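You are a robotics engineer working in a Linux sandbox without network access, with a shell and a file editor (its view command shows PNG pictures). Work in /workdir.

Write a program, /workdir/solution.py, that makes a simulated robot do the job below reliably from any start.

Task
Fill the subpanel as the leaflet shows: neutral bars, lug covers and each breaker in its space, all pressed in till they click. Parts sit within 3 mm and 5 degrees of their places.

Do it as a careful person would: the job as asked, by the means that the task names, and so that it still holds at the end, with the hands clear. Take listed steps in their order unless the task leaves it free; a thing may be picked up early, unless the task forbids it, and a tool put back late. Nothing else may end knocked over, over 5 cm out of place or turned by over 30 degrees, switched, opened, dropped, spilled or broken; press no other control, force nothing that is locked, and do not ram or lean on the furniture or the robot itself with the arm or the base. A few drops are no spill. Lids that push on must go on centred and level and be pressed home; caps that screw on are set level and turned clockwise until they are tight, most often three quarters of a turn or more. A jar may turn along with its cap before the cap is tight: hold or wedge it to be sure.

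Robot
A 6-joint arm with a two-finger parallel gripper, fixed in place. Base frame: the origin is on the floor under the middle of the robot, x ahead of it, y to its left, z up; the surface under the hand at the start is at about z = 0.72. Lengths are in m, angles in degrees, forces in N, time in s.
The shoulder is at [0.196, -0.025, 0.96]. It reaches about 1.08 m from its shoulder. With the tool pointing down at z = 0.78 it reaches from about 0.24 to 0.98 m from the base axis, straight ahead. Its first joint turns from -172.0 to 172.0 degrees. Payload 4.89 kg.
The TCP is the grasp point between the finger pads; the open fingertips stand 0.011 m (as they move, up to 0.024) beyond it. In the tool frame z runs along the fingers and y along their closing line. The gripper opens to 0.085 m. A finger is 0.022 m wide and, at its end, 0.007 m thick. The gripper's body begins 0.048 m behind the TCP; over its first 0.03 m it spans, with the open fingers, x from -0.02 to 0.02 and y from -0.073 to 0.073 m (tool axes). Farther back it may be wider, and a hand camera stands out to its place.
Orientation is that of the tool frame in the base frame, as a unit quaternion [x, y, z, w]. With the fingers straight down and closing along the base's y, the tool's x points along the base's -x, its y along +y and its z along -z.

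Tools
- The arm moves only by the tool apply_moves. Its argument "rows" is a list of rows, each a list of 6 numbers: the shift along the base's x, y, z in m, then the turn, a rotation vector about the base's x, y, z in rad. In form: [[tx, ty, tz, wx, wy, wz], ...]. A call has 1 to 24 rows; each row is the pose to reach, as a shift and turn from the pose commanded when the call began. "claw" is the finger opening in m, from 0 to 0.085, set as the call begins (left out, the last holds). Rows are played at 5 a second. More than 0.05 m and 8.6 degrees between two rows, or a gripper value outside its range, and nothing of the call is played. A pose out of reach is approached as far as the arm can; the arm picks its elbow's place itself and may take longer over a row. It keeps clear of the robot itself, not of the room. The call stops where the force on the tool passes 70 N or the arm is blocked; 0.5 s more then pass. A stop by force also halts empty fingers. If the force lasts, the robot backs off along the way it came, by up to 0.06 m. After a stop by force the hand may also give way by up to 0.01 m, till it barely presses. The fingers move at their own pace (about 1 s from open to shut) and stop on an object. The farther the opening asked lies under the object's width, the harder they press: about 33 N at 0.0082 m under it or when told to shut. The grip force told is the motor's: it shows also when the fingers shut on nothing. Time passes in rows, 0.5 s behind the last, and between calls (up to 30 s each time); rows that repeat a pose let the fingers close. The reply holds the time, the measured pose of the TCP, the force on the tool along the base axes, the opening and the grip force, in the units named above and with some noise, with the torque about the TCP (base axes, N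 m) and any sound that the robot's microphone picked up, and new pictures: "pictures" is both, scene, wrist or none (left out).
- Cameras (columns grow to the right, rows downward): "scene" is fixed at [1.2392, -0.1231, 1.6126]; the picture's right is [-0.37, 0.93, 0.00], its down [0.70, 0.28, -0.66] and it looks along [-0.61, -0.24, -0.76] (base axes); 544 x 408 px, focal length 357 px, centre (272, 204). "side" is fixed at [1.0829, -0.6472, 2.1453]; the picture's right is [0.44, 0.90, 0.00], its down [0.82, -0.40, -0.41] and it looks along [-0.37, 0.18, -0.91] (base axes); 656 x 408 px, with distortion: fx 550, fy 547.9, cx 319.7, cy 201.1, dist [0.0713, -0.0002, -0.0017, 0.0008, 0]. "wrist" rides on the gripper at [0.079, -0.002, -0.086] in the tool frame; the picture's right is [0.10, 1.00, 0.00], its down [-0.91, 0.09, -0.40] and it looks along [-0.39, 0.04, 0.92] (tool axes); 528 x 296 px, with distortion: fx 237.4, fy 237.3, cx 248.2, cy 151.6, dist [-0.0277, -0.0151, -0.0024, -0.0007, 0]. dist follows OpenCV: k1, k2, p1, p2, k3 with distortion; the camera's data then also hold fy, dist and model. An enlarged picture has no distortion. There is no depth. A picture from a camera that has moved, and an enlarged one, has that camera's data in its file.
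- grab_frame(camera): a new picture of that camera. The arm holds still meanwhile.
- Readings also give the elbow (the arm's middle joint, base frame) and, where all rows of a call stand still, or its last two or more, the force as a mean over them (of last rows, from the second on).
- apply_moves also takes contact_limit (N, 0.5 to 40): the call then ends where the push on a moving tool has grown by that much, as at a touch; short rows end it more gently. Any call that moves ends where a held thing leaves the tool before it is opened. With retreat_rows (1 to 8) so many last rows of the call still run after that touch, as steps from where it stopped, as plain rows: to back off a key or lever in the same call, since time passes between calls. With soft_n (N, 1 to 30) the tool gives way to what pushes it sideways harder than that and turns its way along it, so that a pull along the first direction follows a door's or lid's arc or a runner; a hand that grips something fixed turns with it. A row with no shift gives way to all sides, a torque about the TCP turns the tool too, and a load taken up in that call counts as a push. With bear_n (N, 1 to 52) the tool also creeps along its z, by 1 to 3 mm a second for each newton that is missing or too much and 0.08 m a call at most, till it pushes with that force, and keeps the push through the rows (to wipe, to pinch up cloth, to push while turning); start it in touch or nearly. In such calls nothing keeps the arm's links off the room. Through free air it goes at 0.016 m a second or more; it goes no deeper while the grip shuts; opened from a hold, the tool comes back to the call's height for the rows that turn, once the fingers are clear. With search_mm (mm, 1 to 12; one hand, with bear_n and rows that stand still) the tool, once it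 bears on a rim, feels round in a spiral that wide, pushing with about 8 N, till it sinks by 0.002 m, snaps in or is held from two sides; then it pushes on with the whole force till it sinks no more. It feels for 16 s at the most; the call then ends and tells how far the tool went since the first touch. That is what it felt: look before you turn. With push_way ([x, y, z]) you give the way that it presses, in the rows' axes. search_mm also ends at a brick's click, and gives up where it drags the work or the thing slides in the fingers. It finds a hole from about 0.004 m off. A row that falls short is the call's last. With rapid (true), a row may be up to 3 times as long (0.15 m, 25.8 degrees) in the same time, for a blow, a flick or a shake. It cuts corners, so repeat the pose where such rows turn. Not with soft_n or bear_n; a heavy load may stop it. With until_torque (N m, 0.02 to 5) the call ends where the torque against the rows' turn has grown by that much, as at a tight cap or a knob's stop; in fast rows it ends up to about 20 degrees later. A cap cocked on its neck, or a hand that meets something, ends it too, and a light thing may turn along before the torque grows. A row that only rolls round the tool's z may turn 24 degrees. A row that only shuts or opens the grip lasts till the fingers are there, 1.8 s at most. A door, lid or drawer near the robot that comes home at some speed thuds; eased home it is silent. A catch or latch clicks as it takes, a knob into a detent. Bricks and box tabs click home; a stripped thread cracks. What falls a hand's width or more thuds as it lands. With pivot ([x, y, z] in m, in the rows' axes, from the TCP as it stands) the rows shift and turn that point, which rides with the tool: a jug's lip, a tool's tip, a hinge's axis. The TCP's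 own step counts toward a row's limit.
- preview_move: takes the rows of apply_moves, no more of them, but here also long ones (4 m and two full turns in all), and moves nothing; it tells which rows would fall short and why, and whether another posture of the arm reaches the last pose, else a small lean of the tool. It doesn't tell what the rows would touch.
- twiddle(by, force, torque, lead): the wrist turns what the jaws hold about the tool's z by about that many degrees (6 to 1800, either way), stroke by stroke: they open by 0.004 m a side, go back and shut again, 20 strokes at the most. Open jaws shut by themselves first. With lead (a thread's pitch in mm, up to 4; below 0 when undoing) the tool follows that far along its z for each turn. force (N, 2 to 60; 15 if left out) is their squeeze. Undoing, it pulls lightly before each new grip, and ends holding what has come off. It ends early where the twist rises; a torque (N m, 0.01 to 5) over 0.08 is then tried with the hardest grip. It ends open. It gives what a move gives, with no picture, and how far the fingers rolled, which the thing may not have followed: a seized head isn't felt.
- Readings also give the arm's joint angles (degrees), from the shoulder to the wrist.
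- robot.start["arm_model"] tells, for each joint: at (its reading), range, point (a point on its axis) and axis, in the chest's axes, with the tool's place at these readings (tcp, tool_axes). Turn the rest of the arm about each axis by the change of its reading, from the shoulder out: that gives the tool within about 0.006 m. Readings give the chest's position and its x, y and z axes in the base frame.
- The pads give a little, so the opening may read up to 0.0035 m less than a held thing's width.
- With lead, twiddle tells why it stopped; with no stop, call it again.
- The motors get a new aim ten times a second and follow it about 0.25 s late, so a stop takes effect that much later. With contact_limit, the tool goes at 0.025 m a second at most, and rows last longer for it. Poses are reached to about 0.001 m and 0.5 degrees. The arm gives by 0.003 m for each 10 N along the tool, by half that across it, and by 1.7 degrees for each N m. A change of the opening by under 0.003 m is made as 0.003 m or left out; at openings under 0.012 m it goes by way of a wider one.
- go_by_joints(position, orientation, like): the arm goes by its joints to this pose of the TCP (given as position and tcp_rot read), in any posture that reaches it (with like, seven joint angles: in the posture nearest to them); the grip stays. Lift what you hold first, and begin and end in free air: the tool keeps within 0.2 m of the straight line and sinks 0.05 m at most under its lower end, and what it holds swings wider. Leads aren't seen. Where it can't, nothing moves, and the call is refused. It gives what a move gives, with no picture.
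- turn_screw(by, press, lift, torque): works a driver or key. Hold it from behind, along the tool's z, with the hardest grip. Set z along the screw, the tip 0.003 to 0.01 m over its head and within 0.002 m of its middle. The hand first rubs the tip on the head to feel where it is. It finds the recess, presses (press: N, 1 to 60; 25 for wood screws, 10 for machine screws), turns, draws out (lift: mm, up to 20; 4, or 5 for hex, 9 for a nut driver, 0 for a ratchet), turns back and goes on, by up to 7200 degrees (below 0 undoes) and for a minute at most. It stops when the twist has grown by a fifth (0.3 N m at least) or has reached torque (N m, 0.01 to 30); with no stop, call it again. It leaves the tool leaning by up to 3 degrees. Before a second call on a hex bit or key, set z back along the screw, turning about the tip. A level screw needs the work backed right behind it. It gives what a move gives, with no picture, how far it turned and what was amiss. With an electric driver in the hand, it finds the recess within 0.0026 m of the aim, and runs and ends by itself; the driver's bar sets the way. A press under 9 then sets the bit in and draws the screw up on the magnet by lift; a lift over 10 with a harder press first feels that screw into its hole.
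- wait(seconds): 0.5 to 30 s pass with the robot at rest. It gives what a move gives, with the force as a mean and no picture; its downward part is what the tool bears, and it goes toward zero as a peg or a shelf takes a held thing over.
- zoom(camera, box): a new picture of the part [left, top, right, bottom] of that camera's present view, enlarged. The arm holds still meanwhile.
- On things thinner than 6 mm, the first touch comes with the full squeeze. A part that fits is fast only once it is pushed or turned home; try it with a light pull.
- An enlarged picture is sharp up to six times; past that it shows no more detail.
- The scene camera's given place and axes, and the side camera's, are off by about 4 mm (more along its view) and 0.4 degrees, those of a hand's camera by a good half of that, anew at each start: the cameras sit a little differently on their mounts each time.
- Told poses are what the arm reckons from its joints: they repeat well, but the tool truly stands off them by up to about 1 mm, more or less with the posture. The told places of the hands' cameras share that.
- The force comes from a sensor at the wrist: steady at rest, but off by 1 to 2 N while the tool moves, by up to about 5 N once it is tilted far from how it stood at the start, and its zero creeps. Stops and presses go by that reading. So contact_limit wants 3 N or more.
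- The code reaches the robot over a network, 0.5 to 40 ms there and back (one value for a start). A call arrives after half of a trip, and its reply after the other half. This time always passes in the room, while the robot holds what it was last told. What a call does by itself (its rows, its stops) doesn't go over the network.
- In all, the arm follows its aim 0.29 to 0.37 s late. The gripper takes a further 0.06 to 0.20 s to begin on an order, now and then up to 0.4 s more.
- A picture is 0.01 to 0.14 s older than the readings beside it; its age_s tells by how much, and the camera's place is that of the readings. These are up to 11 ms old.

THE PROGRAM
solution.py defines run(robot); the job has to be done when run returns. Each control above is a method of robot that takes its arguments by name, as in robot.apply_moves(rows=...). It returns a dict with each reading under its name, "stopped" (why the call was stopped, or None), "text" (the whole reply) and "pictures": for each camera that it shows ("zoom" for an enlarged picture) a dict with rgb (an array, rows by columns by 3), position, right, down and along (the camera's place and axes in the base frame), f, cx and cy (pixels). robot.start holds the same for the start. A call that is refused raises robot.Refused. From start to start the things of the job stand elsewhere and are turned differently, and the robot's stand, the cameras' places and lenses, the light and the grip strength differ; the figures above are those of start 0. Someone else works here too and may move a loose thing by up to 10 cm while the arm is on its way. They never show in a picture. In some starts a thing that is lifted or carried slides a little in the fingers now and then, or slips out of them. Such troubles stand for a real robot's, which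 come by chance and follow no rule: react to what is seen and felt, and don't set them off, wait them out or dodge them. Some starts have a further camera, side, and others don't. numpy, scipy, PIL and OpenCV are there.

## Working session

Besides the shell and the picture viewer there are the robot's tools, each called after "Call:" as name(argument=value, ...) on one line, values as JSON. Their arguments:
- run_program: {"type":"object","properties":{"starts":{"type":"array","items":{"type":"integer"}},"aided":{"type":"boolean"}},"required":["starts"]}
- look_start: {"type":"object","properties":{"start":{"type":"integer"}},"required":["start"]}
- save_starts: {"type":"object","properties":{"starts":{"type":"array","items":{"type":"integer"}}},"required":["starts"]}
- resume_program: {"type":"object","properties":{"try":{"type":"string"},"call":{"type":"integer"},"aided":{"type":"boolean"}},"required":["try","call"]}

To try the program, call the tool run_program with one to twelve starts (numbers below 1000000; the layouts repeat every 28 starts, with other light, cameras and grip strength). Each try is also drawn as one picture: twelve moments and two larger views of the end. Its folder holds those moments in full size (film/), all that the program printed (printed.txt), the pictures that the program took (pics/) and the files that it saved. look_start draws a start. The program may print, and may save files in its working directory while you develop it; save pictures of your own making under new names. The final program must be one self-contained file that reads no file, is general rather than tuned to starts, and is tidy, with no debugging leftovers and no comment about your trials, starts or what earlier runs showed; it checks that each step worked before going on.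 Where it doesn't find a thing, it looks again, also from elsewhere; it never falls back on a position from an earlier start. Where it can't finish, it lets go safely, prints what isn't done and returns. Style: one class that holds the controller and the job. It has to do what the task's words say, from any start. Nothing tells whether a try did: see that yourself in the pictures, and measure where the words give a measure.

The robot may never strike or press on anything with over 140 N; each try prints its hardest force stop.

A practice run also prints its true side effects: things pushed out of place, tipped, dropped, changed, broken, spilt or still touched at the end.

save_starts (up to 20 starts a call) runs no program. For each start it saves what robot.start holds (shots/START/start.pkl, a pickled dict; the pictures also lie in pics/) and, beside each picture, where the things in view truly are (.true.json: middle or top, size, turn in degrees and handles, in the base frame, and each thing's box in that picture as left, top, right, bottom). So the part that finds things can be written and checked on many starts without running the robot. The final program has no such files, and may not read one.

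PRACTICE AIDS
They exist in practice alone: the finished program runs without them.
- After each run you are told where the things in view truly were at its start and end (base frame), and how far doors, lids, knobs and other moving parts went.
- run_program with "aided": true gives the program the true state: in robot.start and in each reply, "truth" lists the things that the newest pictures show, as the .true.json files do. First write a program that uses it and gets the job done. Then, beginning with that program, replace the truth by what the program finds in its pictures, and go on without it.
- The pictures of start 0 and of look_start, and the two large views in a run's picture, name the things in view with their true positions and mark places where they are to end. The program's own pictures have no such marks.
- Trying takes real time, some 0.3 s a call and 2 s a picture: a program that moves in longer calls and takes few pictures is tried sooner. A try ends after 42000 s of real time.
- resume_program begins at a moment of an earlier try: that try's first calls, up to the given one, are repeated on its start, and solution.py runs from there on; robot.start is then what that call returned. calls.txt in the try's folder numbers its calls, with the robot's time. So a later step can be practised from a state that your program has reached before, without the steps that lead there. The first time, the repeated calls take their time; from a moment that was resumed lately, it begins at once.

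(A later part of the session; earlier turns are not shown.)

```bash
cd /workdir && cat dev/4_parts.py
```

```text
# ---------------------------------------------------------------- colours and parts
# A tint is (red less green, blue less green, brightness) in logarithms, against the panel's grey floor.

TINTS = {"black": ((0.03, -0.01, -0.35), (0.035, 0.035, 0.35)),
         "white": ((0.01, -0.03, 0.68), (0.04, 0.04, 0.28)),
         "yellow": ((0.12, -0.8, 0.3), (0.1, 0.25, 0.4)),
         "orange": ((0.58, -0.45, 0.1), (0.15, 0.18, 0.35)),
         "red": ((0.8, 0.07, -0.05), (0.24, 0.15, 0.35)),
         "blue": ((-0.22, 0.37, 0.0), (0.14, 0.12, 0.35)),
         "green": ((-0.48, -0.47, -0.1), (0.2, 0.2, 0.4))}
SHADED_TINT = ((0.15, -0.14, -0.5), (0.06, 0.07, 0.4))
GROUND_SPREAD = (0.035, 0.05, 0.35)
LEVEL = np.eye(6)[:, [0, 1, 2, 5]]  # the motions that keep a thing level


def tints_of(log):
    return log @ np.float32([[1, 0, 1 / 3], [-1, -1, 1 / 3], [0, 1, 1 / 3]])


def median_tint(views, points, others):
    sights = [(view, points[in_sight(view, points, others)]) for view in views]
    return np.median(np.vstack([tints_of(sample(view.log, project(view, seen)))
                                for view, seen in sights if len(seen)]), 0)


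def make_palette(grey, **grounds):
    """The tints of the paints and the grounds in this light, each with its spread."""
    palette = {name: (grey + tint, spread) for name, (tint, spread) in dict(TINTS, shade=SHADED_TINT).items()}
    return palette | {name: (tint, GROUND_SPREAD) for name, tint in grounds.items()}


def paint_shares(log, palette):
    """For each paint, how likely it is that the pixels show it."""
    tints, odds = tints_of(log), {}
    for name, (tint, spread) in palette.items():
        distance = np.square((tints - np.float32(tint)) / np.float32(spread)) @ np.ones(3, np.float32)
        odds[name] = (1 + distance / 8) ** -5.5 / np.float32(np.prod(spread))
    total = sum(odds.values())
    shares = {name: odd / total for name, odd in odds.items()}
    return dict(shares, steel=shares["white"] + 0.55 * shares["black"], brass=1 - shares["white"] - shares["black"],
                red=shares["red"] + 0.5 * shares["orange"], orange=shares["orange"] + 0.5 * shares["red"])


def paint_agreement(shape, pose, views, palette, others):
    """For each paint of a part that is in sight, how well the pictures show it in its place."""
    telling = (shape.normals @ pose[2, :3] > 0.6) | np.isin(shape.paints, list(TINTS)[2:])
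    paints, pixels = [np.zeros(0, str)], [np.zeros((0, 3), np.float32)]
    for view in views:
        chosen = seen_skin(view, shape, pose, others)
        chosen = chosen[telling[chosen]]
        if len(chosen):
            paints.append(shape.paints[chosen])
            pixels.append(sample(view.log, project(view, apply(pose, shape.skin[chosen]))))
    paints, shares = np.concatenate(paints), paint_shares(np.vstack(pixels), palette)
    return {paint: shares[paint][paints == paint].mean() for paint in np.unique(paints)}


def sighting(shape, pose, views, palette, others):
    """Rates the guess that a part lies at a pose: merit ranks guesses, sure and plain grade them."""
    support, count = edge_support(shape, pose, views, others)
    agreement = paint_agreement(shape, pose, views, palette, others)
    main = min((share for paint, share in agreement.items() if paint in shape.main_paints), default=0)
    merit = (support - 0.3) * count * shape.step * (0.3 + main + np.mean([main, *agreement.values()]))
    return Record(shape=shape, pose=pose, merit=merit, support=support, paint=main, count=count,
                  sure=count > 25 and support > 0.42 and main > 0.25 and support + 0.3 * main > 0.66,
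                  plain=support > 0.55 and support + 0.3 * main > 0.8)


def views_of(views, point):
    return [view for view in views
            if in_picture(view, project(view, point), -0.02 * pixels_per_metre(view, point))]


def levelled(shape, pose):
    """The nearest pose with a face of the part level."""
    axis = abs(pose[2, :3]).argmax()
    up = pose[:3, axis] * np.sign(pose[2, axis])
    top = apply(pose, shape.centre) + up * (shape.bounds[axis, 1] - shape.centre[axis])
    return nudged(pose, np.r_[0, 0, 0, spin_of(swing(up, Z))], top)


def twins(shape, pose):
    """The poses in which a part fills about the same room."""
    turns = {"bar": turn(X, [0, 90, 180, 270]),
             "cover": np.vstack([turn(X, [0, 90, 180, 270]), turn(Y, [90, 270])])}.get(shape.kind, turn(Z, [0, 180]))
    return pose @ shift(shape.centre) @ frame(turns) @ shift(-shape.centre)


def draw_in(shape, pose, views, others, blurs, freedom=np.eye(6)):
    """Moves a rough pose to where the part's edges show best."""
    sizes = np.r_[1.0, 1.0, 1.5, np.array([2, 2, 1]) / length(shape.bounds[:, 1] - shape.centre)]
    for blur in np.array(blurs) * MM:
        spread = freedom @ freedom.T * blur * sizes
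        pose = climb(edge_merit(shape, pose, views, blur, others), pose, apply(pose, shape.centre),
                     spread @ spread.T + 1e-12 * np.eye(6), 5)
    return refine(shape, pose, views, (2, 1.5), others, freedom)


def refit(shape, pose, views, palette, others, freedom):
    """The best sighting at a pose or up to a finger's breadth from it."""
    poses = (refine(shape, pose, views, (2, 1.5), others, freedom), draw_in(shape, pose, views, others, (5, 2.5), freedom))
    return max((sighting(shape, refine(shape, pose, views, (1, 0.7, 0.7), others, freedom), views, palette, others)
                for pose in poses), key=lambda each: each.support)


def settle(shapes, pose, views, palette, others):
    """The best sighting near a pose, among shapes of one size and the ways round that they may lie."""
    shape, found = shapes[0], []
    for twin in twins(shape, pose):
        free = sighting(shape, refine(shape, twin, views, (3, 2, 1.5, 1, 1), others), views, palette, others)
        level = levelled(shape, free.pose)
        if angle_between(level, free.pose) < 28:
            level = refine(shape, level, views, (3, 2, 1.5, 1), others, LEVEL)
            level = sighting(shape, level, views, palette, others)
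            level.merit *= 1.5 if shape.kind == "bar" else 1.15
            found.append(level)
        found.append(free)
    best = max(found, key=lambda each: each.merit)
    return max((sighting(shape, best.pose, views, palette, others) for shape in shapes), key=lambda each: each.merit)


def unexplained_edges(view, known, bodies, density):
    """The smoothed edge field as complex numbers, without the edges of the things that are known."""
    mask = view.fresh.copy()
    for thing in known:
        strike_edges(mask, view, thing, bodies)
    sigma = 2 * MM * density
    field = cv2.GaussianBlur(edge_field(view.log) * mask[..., None], (0, 0), sigma) * np.float32(1.4 * sigma)
    field = field.view(np.complex64)[..., 0]
    return field / np.maximum(abs(field), 1)


def sweep(views, palette, base, axes, known, bodies):
    """The mean edges, as complex numbers in the base's axes, and paints that the views show in a grid."""
    points = np.stack([plane_grid(base, axes[0], axes[1], z) for z in axes[2]])
    coarse, names = points[2::4, 2::4, 2::4], [*TINTS, "steel"]
    owners = np.ix_(*(np.minimum(np.arange(fine) // 4, few - 1) for fine, few in zip(points.shape[:3], coarse.shape)))
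    points = points.reshape(-1, 3)
    edges, paints = np.zeros(len(points), np.complex64), np.zeros((len(points), len(names)), np.float32)
    counts = np.zeros(len(points), np.float32)
    for view in views:
        raised = coarse.reshape(-1, 3) + 8 * MM * Z
        seen = np.flatnonzero(in_sight(view, raised, bodies, -25).reshape(coarse.shape[:3])[owners])
        pixels = project(view, points[seen])
        within = in_picture(view, pixels)
        if within.any():
            seen, (columns, rows) = seen[within], np.rint(pixels[within]).astype(int).T
            middle = points[seen[::50]].mean(0)
            along = unit(project(view, middle + MM * base[:3, 0]) - project(view, middle)) @ [1, 1j]
            field = unexplained_edges(view, known, bodies, pixels_per_metre(view, middle))
            shares = paint_shares(view.log[::2, ::2], palette)
            edges[seen] += np.conj(field[rows, columns]) * np.complex64(along ** 2)
            paints[seen] += np.dstack([shares[name] for name in names])[rows // 2, columns // 2]
            counts[seen] += 1
    counts = np.maximum(counts, 1.5)
    return edges / counts, dict(zip(names, np.ascontiguousarray(paints.T) / counts))


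def height_map(bodies, base, xs, ys):
    """How high the bodies reach over each point of a grid."""
    heights = np.full((len(ys), len(xs)), -1, np.float32)
    hulls = [apply(inverse(base) @ pose, corners(box)) for pose, boxes in bodies for box in boxes]
    for hull in sorted(hulls, key=lambda points: points[:, 2].max()):
        cells = np.rint((hull[:, :2] - [xs[0], ys[0]]) / (xs[1] - xs[0])).astype(np.int32)
        cv2.fillConvexPoly(heights, cv2.convexHull(cells), float(hull[:, 2].max()))
    return heights


def guesses(shapes, views, palette, base, region, known, bodies, barred):
    """Rough poses at which parts of these shapes may rest in a region, the likeliest first."""
    cell = np.array([3, 3, 5]) * MM
    axes = [np.arange(low - 0.06, high + 0.06, step) for (low, high), step in zip(region, cell)]
    axes.append(np.arange(-0.04, 0.165, cell[2]))
    edges, paints = sweep(views, palette, base, axes, known, bodies[1:])
    heights, window = height_map(bodies, base, *axes[:2]), np.ones((17, 17))
    lowest, highest = np.maximum(cv2.erode(heights, window), -0.016), cv2.dilate(heights, window)
    highest[:20] = highest[-20:] = highest[:, :20] = highest[:, -20:] = -1
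    highest[height_map(barred, base, *axes[:2]) > 0] = -1
    highest = np.minimum(highest, 0.012 if barred else 0.07)
    strides, zs, found = np.array([1, len(axes[0]), heights.size]), axes[2][:, None, None], []
    for shape, rest in itertools.product(shapes, (np.eye(3), turn(X, 90), turn(Y, 90), turn(X, 180))):
        above = shape.centre + 10 * rest[2]
        half = abs(rest[2]) @ (shape.bounds[:, 1] - shape.centre)
        top = shape.centre + half * rest[2]
        lines = np.flatnonzero((abs(shape.ways @ rest[2]) < 0.1) & ~hidden(shape.edges, above, shape.boxes)
                               & ((shape.edges - shape.centre) @ rest[2] > 0.2 * half))
        spots = np.flatnonzero((shape.normals @ rest[2] > 0.9) & np.isin(shape.paints, shape.main_paints))
        lines, spots = lines[::1 + len(lines) // 70], spots[::1 + len(spots) // 30]
        hues = {paint: shape.skin[spots][shape.paints[spots] == paint] - top for paint in set(shape.paints[spots])}
        resting = (zs - 2 * half > lowest - 4 * MM) & (zs - 2 * half < highest + 4 * MM) & (zs - half > heights - 5 * MM)
        cells = np.flatnonzero(resting)
        cells = cells[sum(paints[paint][cells] for paint in shape.main_paints) > 0.25]
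        uneven = (highest - lowest).ravel()[cells % heights.size] > 8 * MM
        best, turns = np.zeros(len(cells)), np.zeros((len(cells), 3, 3))
        for yaw, lean in itertools.product(range(0, 360, 9), (0, -14, 14)):
            rotation, some = turn(Z, yaw) @ turn(Y, lean) @ rest, np.flatnonzero(uneven | (lean == 0))

            def cells_at(points):
                return cells[some, None] + np.rint(points @ rotation.T / cell).astype(int) @ strides

            share = sum(paints[paint][cells_at(points)].sum(1) for paint, points in hues.items()) / len(spots)
            some, share = some[share > 0.35], share[share > 0.35]
            ways = np.complex64(-(shape.ways[lines] @ rotation.T @ [1, -1j, 0]) ** 2)
            merit = share * (edges[cells_at(shape.edges[lines] - top)] @ ways).real / len(lines)
            better = merit > best[some]
            best[some[better]], turns[some[better]] = merit[better], rotation
        places = np.column_stack([axis[i] for axis, i in zip(axes, np.unravel_index(cells, resting.shape)[::-1])])
        for _ in range(8):
            if best.max(initial=0) > 0.1:
                index = best.argmax()
                pose = base @ frame(turns[index], places[index]) @ shift(-top)
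                found.append(Record(shape=shape, pose=pose, merit=best[index]))
                best[length((places - places[index])[:, :2]) < 0.025] = 0
    return sorted(found, key=lambda guess: -guess.merit)


def alike(shape, shapes):
    """The shape and the others of its size."""
    return [shape] + [other for other in shapes if other is not shape and np.allclose(other.bounds, shape.bounds)]


def overlap(thing, bodies):
    """The share of a thing's core that lies inside the bodies."""
    core = apply(thing.pose, thing.shape.skin - 2.5 * MM * thing.shape.normals)
    within = np.zeros(len(core), bool)
    for pose, boxes in bodies:
        within |= inside(apply(inverse(pose), core), boxes)
    return within.mean()


def rests(thing, bodies):
    """Whether the bodies touch a thing so that it would stay where it is."""
    points, centre = apply(thing.pose, thing.shape.edges), apply(thing.pose, thing.shape.centre)
    touching = np.zeros(len(points), bool)
    for pose, boxes in bodies:
        touching |= inside(apply(inverse(pose), points), boxes + [-4 * MM, 4 * MM])
    if not touching.any() or points[touching, 2].min() > centre[2]:
        return False
    hull = cv2.convexHull(np.float32((points[touching] - centre)[:, :2] / MM))
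    return cv2.pointPolygonTest(hull, (0, 0), True) > -12


def find_parts(rough, shapes, views, palette, bodies):
    """The parts that the pictures bear out among rough guesses."""
    def taken(things):
        return [(thing.pose, thing.shape.bounds[None] if thing.shape.kind == "cover" else thing.shape.boxes)
                for thing in things]

    plain, doubtful = [], []
    for guess in rough:
        others, shape = bodies + taken(plain), guess.shape
        near = views_of(views, apply(guess.pose, shape.centre))
        if not near or overlap(guess, taken(plain)) > 0.2:
            continue
        level = angle_between(guess.pose, levelled(shape, guess.pose)) < 1
        for freedom in (LEVEL, np.eye(6)) if level else (np.eye(6),):
            first = sighting(shape, draw_in(shape, guess.pose, near, others, (3, 1.5), freedom), near, palette, others)
            if first.support > 0.3 and overlap(first, others) < 0.45:
                found = settle(alike(shape, shapes), first.pose, near, palette, others)
                if found.sure and overlap(found, others) < 0.1:
                    (plain if found.plain else doubtful).append(found)
                    if found.plain:
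                        break
    parts = []
    for found in sorted(plain + doubtful, key=lambda each: -each.merit):
        if overlap(found, taken(parts)) < 0.1:
            parts.append(found)
    return [part for part in parts if rests(part, bodies + taken(other for other in parts if other is not part))]


def read_spaces(sheet):
    """The colours of the spaces in the leaflet's drawing from above, given a square-on picture of it."""
    bright = sheet.mean(2)
    level = (np.percentile(bright, 15) + np.percentile(bright, 80)) / 2
    dark = cv2.morphologyEx(np.uint8(bright < level), cv2.MORPH_OPEN, np.ones((7, 7)))
    outlines = cv2.findContours(dark, cv2.RETR_EXTERNAL, cv2.CHAIN_APPROX_SIMPLE)[0]
    for outline in sorted(outlines, key=cv2.contourArea, reverse=True)[:3]:
        left, top, wide, high = cv2.boundingRect(outline)
        if abs(wide / high - 210.4 / 128.2) > 0.12 or cv2.contourArea(outline) < 0.9 * wide * high:
            continue

        def tint_at(xs, ys):
            spots = plane_grid(np.eye(4), xs, ys)[..., :2] * wide / 420.8 + [left + wide / 2, top + high / 2]
            return np.median(tints_of(sample(sheet, spots)).reshape(-1, 3), 0)

        tints = np.array([tint_at((space - 6.5) * PITCH + np.arange(-6, 7, 2), np.r_[-16:-11, 4:16] * 1.0)
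                          for space in range(SPACES)]) - tint_at(np.arange(-30.0, 25, 5), np.arange(65.0, 110, 5))
        names = [name for name in POLES if name != "white"]
        hues, known = tints[:, :2] @ [1, 1j], np.array([complex(*TINTS[name][0][:2]) for name in names])
        matches = max(((hues[:, None] * np.exp(1j * (cast - np.angle(known)))).real
                       for cast in np.radians(np.arange(-25, 26))), key=lambda match: match.max(1).sum())
        return [names[match.argmax()] if abs(hue) > 0.2 else "white" if tint[2] > 0.1 else None
                for match, hue, tint in zip(matches, hues, tints)]
    return [None]


def seats_for(colours):
    """The kinds and places of all parts in the order of the work, or None if the colours make no sense."""
    seats, space = [("bar", place) for place in HOLDERS] + [("cover", place) for place in LUGS], 0
    while space < SPACES:
        kind = colours[space]
        if kind is None or colours[space:space + POLES[kind]] != [kind] * POLES[kind]:
            return None
        seats.append((kind, ((space + (POLES[kind] - SPACES) / 2) * PITCH, 0, PAN_TOP)))
        space += POLES[kind]
    return seats
```

```bash
cd /workdir && cat dev/5_arm.py dev/6_grips.py
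```

```text
# ---------------------------------------------------------------- arm, hand and room

DOWN = np.diag([-1.0, 1.0, -1.0])
OPEN = 85 * MM
TABLE = np.array([[-600, 600], [-208, 368]]) * MM
BOARD = board_design()
POST = np.array([-0.18, -0.1])  # on the robot's stand, from the first joint's axis
LEAFLET = frame(turn(X, 60), [0, 175.5 * MM, 65 * MM])  # roughly, in the panel's frame
SHEET = make_shape("leaflet", 1)
LEAFLET_STAND = np.array([[[-216, 216], [166, 350], [-15, 66]], [[-213, 213], [260, 340], [60, 200]]]) * MM


def make_arm(start):
    """The lengths of the arm's links, from the model that the robot tells."""
    model = start["arm_model"]
    point, axis = np.array(model["point"]), np.array(model["axis"])

    def apart(a, b):
        return length(np.cross(point[b] - point[a], axis[a]))

    return Record(origin=start["chest position"] + point[0], upper=apart(1, 3), fore=apart(3, 4),
                  aside=(point[5] - point[0]) @ axis[1], wrist=abs((point[6] - point[5]) @ axis[5]),
                  hand=(model["tcp"] - point[5]) @ axis[6])


def posture(arm, poses):
    """For tool poses: the joint angles, whether they are well within range, and balls round the links."""
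    hub = poses[:, :3, 3] - arm.hand * poses[:, :3, 2] - arm.origin
    radius = np.maximum(length(hub[:, :2]), 2 * arm.aside)
    pan = np.arctan2(hub[:, 1], hub[:, 0]) - np.arcsin(arm.aside / radius)
    plane = turn(Z, np.degrees(pan))
    out, left = plane[:, :, 0], plane[:, :, 1]
    local = np.swapaxes(plane, 1, 2) @ poses[:, :3, :3] @ DOWN
    pitch, lean = np.arctan2(local[:, 0, 2], local[:, 2, 2]), np.arcsin(np.clip(local[:, 1, 2], -1, 1))
    roll = np.arctan2(-local[:, 1, 0], local[:, 1, 1])
    neck = np.cos(pitch)[:, None] * out - np.sin(pitch)[:, None] * Z
    wrist = hub - arm.wrist * neck - arm.aside * left
    bend = np.arccos(np.clip((length(wrist) ** 2 - arm.upper ** 2 - arm.fore ** 2) / (2 * arm.upper * arm.fore), -1, 1))
    lift = (np.arctan2(np.sum(wrist * out, 1), wrist[:, 2])
            - np.arctan2(arm.fore * np.sin(bend), arm.upper + arm.fore * np.cos(bend)))
    elbow = arm.upper * (np.sin(lift)[:, None] * out + np.cos(lift)[:, None] * Z)
    angles = np.degrees(np.column_stack([pan, lift, bend, lift + bend - pitch, lean + np.pi / 2, roll]))
    easy = ((angles > [-120, -30, 13, 20, 28, -171]) & (angles < [160, 85, 145, 178, 143, 171])).all(1)
    balls = [(share * elbow + 0.138 * left, 0.043) for share in np.linspace(0.45, 0.9, 10)]
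    balls += [(elbow + aside * left, 0.08) for aside in (0.1, 0.13, 0.16)]
    balls += [(elbow + aside * left, 0.066) for aside in (0, 0.04)]
    balls += [(elbow + share * (wrist - elbow), 0.046) for share in np.arange(0.1, 1.01, 0.1)]
    balls += [(wrist + aside * left, 0.048) for aside in (-0.02, 0.045, 0.09, arm.aside)]
    balls += [(hub - back * neck, 0.048) for back in (0.05, 0.12)]
    balls += [(hub + ahead * poses[:, :3, 2], 0.046) for ahead in (-0.02, 0.02, 0.06)]
    centres, radii = np.stack([ball for ball, _ in balls], 1), np.array([radius for _, radius in balls])
    easy &= (length(centres[..., :2] - POST) - radii).min(1) > 0.087
    return angles, easy, centres + arm.origin, radii


def fingertip(opening):
    """How far the fingertips stand beyond the TCP at an opening."""
    return (np.sqrt(57.15 ** 2 - (opening / MM / 2 - 5.5) ** 2) - 32.95) * MM


def hand_boxes(camera, opening, closing=None):
    """Boxes round the hand in the tool frame, the two pads first, as it goes from one opening to another."""
    closing = opening if closing is None else closing
    inner, face = closing / MM / 2, opening / MM / 2
    tip, drawn = fingertip(closing) / MM, fingertip(opening) / MM
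    fingers = [((-11, 11), (inner, face + 7.3), (drawn - 37.5, tip)),
               ((-8, 8), (inner + 4, face + 14), (drawn - 20, tip - 8)),
               ((-9, 9), (inner + 4, face + 20), (drawn - 36, tip - 19)),
               ((-19.5, 19.5), (inner - 2, face + 31), (-48, tip - 37))]
    boxes = [(x, sorted(side * np.array(y)), z) for x, y, z in fingers for side in (-1, 1)]
    x, y, z = camera / MM
    boxes += [((-14, 14), (-58, 58), (-50, -34)), ((-20, 20), (-73, 73), (-100, -48)),
              ((-32, 32), (-32, 32), (-160, -72)), ((-54, 42), (-20, 20), (-160, -80)),
              ((-20, 20), (-47, 47), (-160, -90)), ((30, x), (-12, 12), (z - 32, z - 4)),
              ((x - 16, x + 26), (y - 17, y + 17), (z - 32, z + 6))]
    return np.array(boxes) * MM


def make_solids(bodies):
    """The boxes of bodies, given as pairs of a pose and boxes, in one table for the collision tests."""
    return Record(centres=np.vstack([apply(pose, boxes.mean(2)) for pose, boxes in bodies]),
                  halves=np.vstack([np.diff(boxes)[..., 0] / 2 for _, boxes in bodies]),
                  axes=np.vstack([np.tile(pose[:3, :3], (len(boxes), 1, 1)) for pose, boxes in bodies]))


def offsets_in(solids, points):
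    """Where points lie in each solid's own axes, from its middle."""
    axes = np.hstack(solids.axes)
    origin = np.einsum("ki,kij->kj", solids.centres, solids.axes)
    return (points @ axes).reshape(points.shape[:-1] + origin.shape) - origin


def nearby(solids, points, reach):
    """Those solids that come within reach of the points' bounding box."""
    extent = np.einsum("kij,kj->ki", abs(solids.axes), solids.halves) + reach
    points = points.reshape(-1, 3)
    keep = ((solids.centres + extent > points.min(0)) & (solids.centres - extent < points.max(0))).all(1)
    keep[0] = True
    return Record(centres=solids.centres[keep], halves=solids.halves[keep], axes=solids.axes[keep])


def ball_gaps(centres, radii, solids):
    solids = nearby(solids, centres, radii.max() + 0.03)
    beyond = np.maximum(abs(offsets_in(solids, centres)) - solids.halves, 0)
    return (length(beyond).min(2) - radii).min(1)


def box_gaps(poses, boxes, solids, enough=0.03):
    """For each pose, the least gap between the boxes that it carries and the solids."""
    if len(poses) > 200:
        return np.concatenate([box_gaps(poses[i:i + 200], boxes, solids, enough) for i in range(0, len(poses), 200)])
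    gaps = np.full(len(poses), enough)
    if not len(poses):
        return gaps
    halves, centres = np.diff(boxes)[..., 0] / 2, apply(poses, boxes.mean(2))
    solids = nearby(solids, centres, length(halves).max() + enough)
    offsets = offsets_in(solids, centres)
    close = length(np.maximum(abs(offsets) - solids.halves, 0)) - length(halves)[:, None] < enough
    n, m, k = np.nonzero(close)
    own = np.swapaxes(poses[n, :3, :3], 1, 2) @ solids.axes[k]
    axes = np.concatenate([np.broadcast_to(np.eye(3), own.shape), own] + [np.cross(own, e) for e in np.eye(3)], 1)
    sizes = length(axes)
    apart = (abs(axes @ offsets[n, m, k, :, None]) - abs(axes) @ solids.halves[k, :, None]
             - abs(axes @ np.swapaxes(own, 1, 2)) @ halves[m, :, None])[..., 0]
    np.minimum.at(gaps, n, np.where(sizes > 0.01, apart / np.maximum(sizes, 0.01), -1).max(1))
    return gaps


def load_gaps(poses, load, solids):
    return np.min([box_gaps(poses @ pose, boxes, solids) for pose, boxes in load], 0)


def between(a, b, yaw_hint=0.0, stride=0.02, degrees=4.0):
    """Poses from a (left out) to b: straight, leaning evenly, and turning about z nearest to the hint."""
    leans = [spin_of(swing(-Z, pose[:3, 2])) for pose in (a, b)]
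    yaws = [np.degrees(spin_of(spin(-lean) @ pose[:3, :3] @ DOWN)[2]) for lean, pose in zip(leans, (a, b))]
    yaw = yaw_hint + (yaws[1] - yaws[0] - yaw_hint + 180) % 360 - 180
    way, lean = b[:3, 3] - a[:3, 3], leans[1] - leans[0]
    count = 1 + int(max(length(way) / stride, (abs(yaw) + np.degrees(length(lean))) / degrees))
    share = np.arange(1, count + 1)[:, None] / count
    return frame(spin(leans[0] + share * lean) @ turn(Z, yaws[0] + share[:, 0] * yaw) @ DOWN, a[:3, 3] + share * way)


# ---------------------------------------------------------------- grips

UPS = np.vstack([np.eye(3), -np.eye(3)])  # the axes of a part that may point up as it rests
SQUEEZE = 1.8 * MM  # how far the pads give
CRUISE = 78 * MM  # over the board: higher than the loose parts


def turns_needed(kind):
    """For each way up, how often a part has to be set down before it can go into its seat."""
    return np.array([1, 2, 0, 1, 2, 2] if kind == "bar" else [1, 1, 0, 1, 1, 2])


def way_up(pose):
    return (UPS @ pose[2, :3]).argmax()


def lean_cost(downwardness, most=92):
    """What it costs to lean the tool, given the cosine of its lean."""
    lean = np.degrees(np.arccos(np.clip(downwardness, -1, 1)))
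    return np.where(lean < most, (lean / 18) ** 2, np.inf)


def all_corners(boxes):
    return np.vstack([corners(box) for box in boxes])


def handles(shape):
    """The pairs of opposite faces that the pads can take, each as a box and the axis across it."""
    if shape.kind in POLES:
        body, head = shape.boxes[:2]
        return [(head, 1), (body, 1), (np.array([head[0], head[1], (0, head[2, 1])]), 0)]
    return [(shape.bounds, axis) for axis in ((1, 2) if shape.kind == "bar" else (0, 1))]


def make_grips(shape, camera):
    """A table of the ways to hold a part.

    holds are tool poses in the part's frame; those of a family differ in place alone. The costs are
    those of resting the part on the table with each way up, and of pressing it into its seat.
    """
    rows, families = [], itertools.count()
    for box, axis in handles(shape):
        across, width = np.eye(3)[axis], box[axis, 1] - box[axis, 0]
        tip, hand = fingertip(width - SQUEEZE), hand_boxes(camera, width + 4 * MM, width + 3 * MM)
        hand[:2, 2, 1] = tip
        spots, face = (np.array(list(itertools.product(*(
            spaced(low, high, 1 if side == axis else max(step, (high - low) / most))
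            for side, (low, high) in enumerate(box))))) for step, most in ((1.5 * MM, 7), (0.5 * MM, 40)))
        upright = np.column_stack([np.cross(across, [-Z, -Z, X][axis]), across, [-Z, -Z, X][axis]])
        for angle, roll in itertools.product(range(0, 360, 15), (0, 180)):
            rotation, family = turn(across, angle) @ upright @ turn(Z, roll), next(families)
            holds = frame(rotation, spots + (6 * MM - tip) * rotation[:, 2])
            local = apply(inverse(holds), face)
            under = (abs(local[..., 0]) < 11 * MM) & (abs(local[..., 2] - tip + 18 * MM) < 18 * MM)
            area = under.mean(1) * np.prod(np.diff(box)) / width / MM ** 2
            lever = length(under @ face / under.sum(1)[:, None] - shape.centre) / MM
            cost = 1200 / area + 0.15 * lever
            floor = (apply(holds, all_corners(hand)) @ UPS.T).min(1) - (corners(shape.bounds) @ UPS.T).min(0)
            resting = cost[:, None] + lean_cost(-UPS @ rotation[:, 2]) + 2 * np.maximum(4 - floor / MM, 0)
            resting[(floor < 2 * MM) | (UPS @ across != 0) | (UPS @ Z < 0)] = np.inf
            seating = cost + 0.2 * lever + 2 * lean_cost(-rotation[2, 2], 32)
            seating[(floor[:, 2] < 6.5 * MM) | (shape.kind in POLES)] = np.inf
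            good = (area > 55) & (box_gaps(holds, hand, make_solids([(np.eye(4), shape.boxes)]), 2 * MM) > 1.4 * MM)
            rows += [(holds[i], width, family, resting[i], seating[i]) for i in np.flatnonzero(good)]
    if shape.kind in POLES:
        # The tips stand just over the shoulders, on which they press, and aside from the last neighbour.
        width, shoulder = np.ptp(shape.boxes[1, 1]), shape.boxes[1, 2, 0]
        for roll, aside in itertools.product((180, 0), (1.5, 4, 0.5)):
            hold = frame(turn(Z, roll) @ DOWN, [aside * MM, 0, shoulder + 1.5 * MM + fingertip(width - SQUEEZE)])
            rows.append((hold, width, next(families), np.full(6, np.inf), abs(aside - 1.5) + (180 - roll) / 30))
    return Record(**dict(zip(("holds", "widths", "families", "resting", "seating"), map(np.array, zip(*rows)))))


def seat_poses(seat):
    """The ways round in which a part fits its seat."""
    return seat.pose @ frame(turn(Z, np.arange(0, 360, {"bar": 180, "cover": 90}.get(seat.shape.kind, 360))))


def resting_poses(shape, up, spot):
    """Poses of a part that rests on a spot with that way up, turned all ways."""
    middle = spot + Z * (abs(UPS[up]) @ (shape.bounds[:, 1] - shape.centre))
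    return frame(turn(Z, np.arange(0, 360, 15)) @ swing(UPS[up], Z), middle) @ shift(-shape.centre)
```

```bash
cd /workdir && cat dev/7_job.py
```

```text
# ---------------------------------------------------------------- the job

class Job:
    """The controller and the job. A step that does not work raises RuntimeError and is tried anew."""

    def __init__(self, robot):
        self.robot, self.reading = robot, robot.start
        self.arm = make_arm(robot.start)
        self.cameras = {name: make_view(picture) for name, picture in robot.start["pictures"].items()}
        self.mounts = {name: np.eye(4) for name in self.cameras}
        self.bracket = inverse(self.tool) @ self.cameras["wrist"].pose
        self.panel, self.scale, self.shapes, self.grips = None, 0.97, {}, {}
        self.leaflet, self.grey, self.palette = None, None, None
        self.seats, self.parts, self.held, self.sounds = [], [], None, []

    # ---- state

    @property
    def tool(self):
        return frame(Rotation.from_quat(self.reading["tcp_rot"]).as_matrix(), self.reading["position"])

    @property
    def force(self):
        return np.array(self.reading.get("mean force") or self.reading["force"])

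    def shape(self, kind):
        if (kind, self.scale) not in self.shapes:
            self.shapes[kind, self.scale] = make_shape(kind, self.scale)
        return self.shapes[kind, self.scale]

    def hand(self, opening=None, closing=None):
        opening = min(self.reading["width"], OPEN) if opening is None else opening
        return hand_boxes(self.bracket[:3, 3], opening, closing)

    def furniture(self):
        floor = -BOARD_THICKNESS * self.scale * MM
        ground = np.vstack([[[*TABLE, (floor - 0.05, floor)]], BOARD * self.scale * MM])
        sheet, doubt = (self.panel @ LEAFLET, 15 * MM) if self.leaflet is None else (self.leaflet, 0)
        return [(self.panel, ground), (sheet @ inverse(LEAFLET), LEAFLET_STAND), (sheet, SHEET.boxes[:1] + [-doubt, doubt])]

    def things(self):
        """The parts that lie loose and those that are in their seats."""
        return [part for part in self.parts if part is not self.held] + [seat for seat in self.seats if seat.filled]

    def bodies(self, but=None):
        return (self.furniture() + [(self.panel, self.shape("panel").boxes)]
                + [(thing.pose, thing.shape.boxes) for thing in self.things() if thing is not but])

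    def no_go(self):
        """What the arm keeps clear of on its ways: the bodies, and the layer in which a part may have been moved."""
        return make_solids(self.bodies() + [(self.panel, np.array([[*TABLE, (0, CRUISE - 0.02)]]))])

    # ---- moving

    def command(self, rows, **options):
        """Plays rows; raises if they ended early for any other reason than a touch that was asked for."""
        self.reading = self.robot.apply_moves(rows=np.asarray(rows, float).tolist(), **options)
        text, stopped = self.reading["text"], self.reading["stopped"]
        for line in text.splitlines():
            if line.startswith("heard"):
                self.sounds += re.findall(r"snap|click|pop|thud", line)
        touched = bool(stopped) and "as much as was asked" in stopped
        if stopped and not touched:
            raise RuntimeError(stopped)
        for trouble in re.findall(r".*(?:out of reach|leant on something)", text):
            raise RuntimeError(trouble)
        return touched

    def follow(self, poses, **options):
        """Goes through poses, which lie a row apart at the most; tells whether a touch ended the way."""
        for first in range(0, len(poses), 21):
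            tool, part = self.tool, poses[first:first + 21]
            rows = np.hstack([part[:, :3, 3] - tool[:3, 3], spin_of(part[:, :3, :3] @ tool[:3, :3].T)])
            if self.command(np.vstack([rows, rows[-1]]), **options):
                return True
        return False

    def slide(self, goal, stride=0.015, **options):
        return self.follow(between(self.tool, goal, stride=stride), **options)

    def set_claw(self, opening):
        self.command(np.zeros((3, 6)), claw=float(np.clip(opening, 0, OPEN)))

    def arm_fits(self, poses, solids, margin=5 * MM):
        _, fits, balls, radii = posture(self.arm, poses)
        for first in range(0, len(poses), 200):
            some = first + np.flatnonzero(fits[first:first + 200])
            if len(some):
                fits[some] = ball_gaps(balls[some], radii, solids) > margin
        return fits

    def load(self):
        """The hand and what it holds, as bodies in the tool frame."""
        return [(np.eye(4), self.hand())] + ([(self.held.grip, self.held.shape.boxes)] if self.held else [])

    def route(self, start, goal, load, solids):
        """The lowest way found from one pose to another that keeps clear of everything, or None."""
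        ends = np.stack([start, goal])
        angles, end_gaps = posture(self.arm, ends)[0], load_gaps(ends, load, solids)
        straight = between(start, goal, np.diff(angles[:, 0] - angles[:, 5])[0])
        places = apply(inverse(self.panel), ends[:, :3, 3])
        for rise, bow in itertools.product((None, 0, 0.02, 0.04, 0.07, 0.1, 0.14, 0.2), (None, 0.0, 0.06, -0.06)):
            keys = [start, goal]
            if rise is not None:
                height = ends[:, 2, 3].max() + rise
                keys[1:1] = [shift((height - pose[2, 3]) * Z) @ pose for pose in ends]
                if bow is not None:
                    thirds = straight[[len(straight) // 8, -1 - len(straight) // 8], :3, :3]
                    ahead = apply(self.panel, [[x, bow, height - self.panel[2, 3]] for x in places[:, 0]])
                    keys[2:2] = [frame(swing(third[:, 2], -Z) @ third, at) for third, at in zip(thirds, ahead)]
            elif bow is not None:
                continue
            for index in range(1, len(keys) - 1):
                inward = unit((self.arm.origin - keys[index][:3, 3]) * [1, 1, 0])
                pulled = shift(np.outer(np.arange(0, 0.13, 0.01), inward)) @ keys[index]
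                keys[index] = pulled[self.arm_fits(pulled, solids).argmax()]
            angles = posture(self.arm, np.stack(keys))[0]
            hints = np.diff(angles[:, 0] - angles[:, 5])
            path = np.concatenate([between(a, b, hint) for a, b, hint in zip(keys, keys[1:], hints)])
            from_ends = length(path[:, None, :3, 3] - ends[:, :3, 3])
            needed = np.minimum(0.02, (end_gaps - 0.003 + 0.15 * np.maximum(from_ends - 0.05, 0)).min(1))
            rolls = posture(self.arm, np.concatenate([start[None], path]))[0][:, 5]
            leaving = (from_ends[:, 0] < 0.03) & (angle_between(path, start) < 6)
            if (abs(np.diff(rolls)).max() < 30 and (self.arm_fits(path, solids) | leaving).all()
                    and (load_gaps(path, load, solids) >= needed).all()):
                return path
        return None

    def travel(self, goal):
        path = self.route(self.tool, goal, self.load(), self.no_go())
        if path is None:
            raise RuntimeError("there is no clear way")
        self.follow(np.concatenate([path[:-2][:1], path[:-2][1::2], path[-2:]]))

    # ---- looking

    def zoom(self, camera, box):
        picture = self.robot.zoom(camera=camera, box=[int(round(edge)) for edge in box])["pictures"]["zoom"]
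        view = make_view(picture, camera)
        view.pose = view.pose @ self.mounts[camera]
        view.blinds = [(self.tool, self.hand()[:-2] + [-MM, MM])]
        if camera != "wrist":
            _, _, balls, radii = posture(self.arm, self.tool[None])
            view.blinds.append((np.eye(4), balls[0, :, :, None] + radii[:, None, None] * [-1, 1]))
        return view

    def pictures(self, camera, points, grain=None):
        """Enlarged pictures that cover the points: one, or as many as give pixels of about that size."""
        whole = self.cameras[camera]
        if camera == "wrist":
            whole.pose = self.tool @ self.bracket
        pixels = np.clip(project(whole, points), 0, whole.extent)
        low, high = pixels.min(0), pixels.max(0)
        counts = np.ones(2, int)
        if grain is not None:
            tile = whole.extent * grain * pixels_per_metre(whole, points.mean(0))
            counts = np.maximum(np.ceil((high - low) / tile - 0.2).astype(int), 1)
        size = whole.extent * np.clip(((high - low) / whole.extent / (0.95 * counts + 0.05)).max(), 1 / 6, 1)
        starts = [np.linspace(a, b - s, n) if n > 1 else [(a + b - s) / 2] for a, b, s, n in zip(low, high, size, counts)]
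        starts = np.clip(list(itertools.product(*starts)), 0, whole.extent - size)
        return [self.zoom(camera, np.r_[start, start + size]) for start in starts]

    def face(self, target, way, distance, headings=()):
        """Brings the hand's camera to look at a point from about that way and distance.

        headings are directions, to one of which the camera's side of the hand should turn.
        """
        side = unit(np.cross(way, X + 0.1 * Y))
        aside = np.array([(0, 0)] + list(itertools.product((7, 14, 22, 32), range(0, 360, 45))))
        ways = spin(np.radians(aside[:, :1]) * (turn(way, aside[:, 1]) @ side)) @ way
        sight = unit(self.bracket[:3, 2] + 0.7 * Z)
        rolls = turn(sight, np.arange(0, 360, 15.0))
        turns = np.stack([swing(DOWN @ sight, -each) @ DOWN @ rolls for each in ways])
        ranges = np.array([1, 0.85, 0.7, 1.2, 1.5])[:, None, None]
        eyes = target + distance * ranges[..., None] * ways[:, None]
        poses = frame(turns, eyes - turns @ self.bracket[:3, 3])
        costs = (aside[:, :1] + 40 * abs(np.log(ranges)) + 20 * (1 + poses[..., 2, 2])).ravel()
        poses = poses.reshape(-1, 4, 4)
        angles, easy, _, _ = posture(self.arm, poses)
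        costs += 0.04 * abs(angles[:, 5] - posture(self.arm, self.tool[None])[0][0, 5])
        if len(headings):
            costs += 25 * (1 - (poses[:, :3, 0] @ np.transpose(headings)).max(1))
        poses, solids = poses[easy][np.argsort(costs[easy])], self.no_go()
        for first in range(0, len(poses), 100):
            some = poses[first:first + 100]
            clear = self.arm_fits(some, solids) & (load_gaps(some, self.load(), solids) > 0.028)
            for pose in some[clear][:3]:
                if self.route(self.tool, pose, self.load(), solids) is not None:
                    return self.travel(pose)
        raise RuntimeError("there is no place to look from")

    def look_over(self, middle, half, slope, distance, grain=None):
        """Pictures of a box in the panel's frame, seen from above with that slope."""
        way = self.panel[:3, :3] @ unit(np.r_[slope, 1.0])
        short = self.panel[:3, int(half[1] < half[0])]
        self.face(apply(self.panel, middle), way, distance, () if half[0] == half[1] else (short, -short))
        return self.pictures("wrist", apply(self.panel, middle + corners(np.outer(half, [-1, 1]))), grain)

    # ---- finding the panel

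    def sight_panel(self):
        """Finds the panel roughly in the fixed cameras' pictures."""
        shape, found = self.shape("panel"), []
        for name, whole in self.cameras.items():
            if name != "wrist":
                view = self.zoom(name, np.r_[0, 0, whole.extent])
                eye, ahead = view.pose[:3, 3], view.pose[:3, 2]
                _, pose = find_panel(view, shape, eye + ahead * (BOARD_HEIGHT - eye[2]) / ahead[2], 0.4)
                view, = self.pictures(name, apply(pose, 1.25 * corners(shape.bounds)))
                found.append(find_panel(view, shape, pose[:3, 3], 0.08))
        merit, self.panel = max(found, key=lambda match: match[0])
        if merit < 0.08:
            raise RuntimeError("the panel is not in sight")

    def measure_panel(self):
        """Fits the panel's pose and size, and the hand camera's error, to views from all sides."""
        views, sights = [], []
        for x, slope, distance, heading in ((0, (0, 0.1), 0.36, Y), (-0.1, (0.35, 0), 0.23, X),
                                            (0.1, (-0.2, 0), 0.3, X), (0, (0, -0.25), 0.28, -Y),
                                            (0.1, (-0.35, 0), 0.23, -X), (-0.1, (0.2, 0), 0.3, -X)):
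            shape, axes = self.shape("panel"), self.panel[:3, :3]
            self.face(apply(self.panel, x * X), axes @ unit(np.r_[slope, 1.0]), distance, [axes @ heading])
            if not views:
                view, = self.pictures("wrist", apply(self.panel, 1.15 * corners(shape.bounds)))
                (_, self.panel), self.scale = max(
                    ((find_panel(view, make_shape("panel", scale), self.panel[:3, 3], 0.08), scale)
                     for scale in (0.88, 0.92, 0.96, 1.0, 1.04)), key=lambda match: match[0][0])
            shape, pose = self.shape("panel"), self.panel
            stop = self.pictures("wrist", apply(pose, corners(shape.bounds)), 0.8 * MM)
            for blur in (8 * MM, 4 * MM, 2 * MM):
                pose = climb(edge_merit(shape, pose, stop, blur, most=400), pose, pose[:3, 3],
                             blur * np.array([1.2, 1.2, 2, 0, 0, 3]), 6)
            sights.append((stop[0].pose[:3, 3], refine(shape, pose, stop, (3, 2, 2, 1, 1))))
            views += stop
        rays = np.vstack([np.column_stack([np.eye(3), eye - pose[:3, 3]]) for eye, pose in sights])
        *place, growth = np.linalg.lstsq(rays, np.hstack([eye for eye, _ in sights]), rcond=None)[0]
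        along = unit(sum(pose[:3, 0] for _, pose in sights) * [1, 1, 0])
        pose, scale, mount = adjust(frame(swing(X, along), place), self.scale * growth, views,
                                    np.repeat((5, 4, 3, 2, 1), 4), self.mounts["wrist"])
        if edge_support(make_shape("panel", scale), pose, views)[0] < 0.4:
            raise RuntimeError("the panel does not fit its pictures")
        self.panel, self.scale = pose, scale
        self.panel, self.scale, self.mounts["wrist"] = adjust(pose, scale, views, (2, 2, 1.5, 1, 1, 1), mount,
                                                              self.feel_panel())
        shape = self.shape("panel")
        floor = shape.skin[(shape.paints == "steel") & (shape.skin[:, 2] < 5 * MM) & (shape.normals[:, 2] > 0)]
        self.grey = median_tint(views, apply(self.panel, floor), self.bodies())

    def feel_panel(self):
        """The height of the panel, from a light touch on the floor of its row of spaces."""
        depth = PAN_TOP * self.scale * MM + fingertip(0)
        touch = self.panel @ frame(turn(Z, -90) @ DOWN, [0, -12 * MM, depth])
        self.set_claw(0)
        self.travel(shift(0.09 * Z) @ touch)
        self.slide(shift(10 * MM * Z) @ touch, contact_limit=5)
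        if not self.slide(shift(-10 * MM * Z) @ touch, MM, contact_limit=3.5):
            raise RuntimeError("the panel is not where it was seen")
        height = self.tool[2, 3] - depth
        self.slide(shift(0.1 * Z) @ touch)
        self.set_claw(OPEN)
        return height
```

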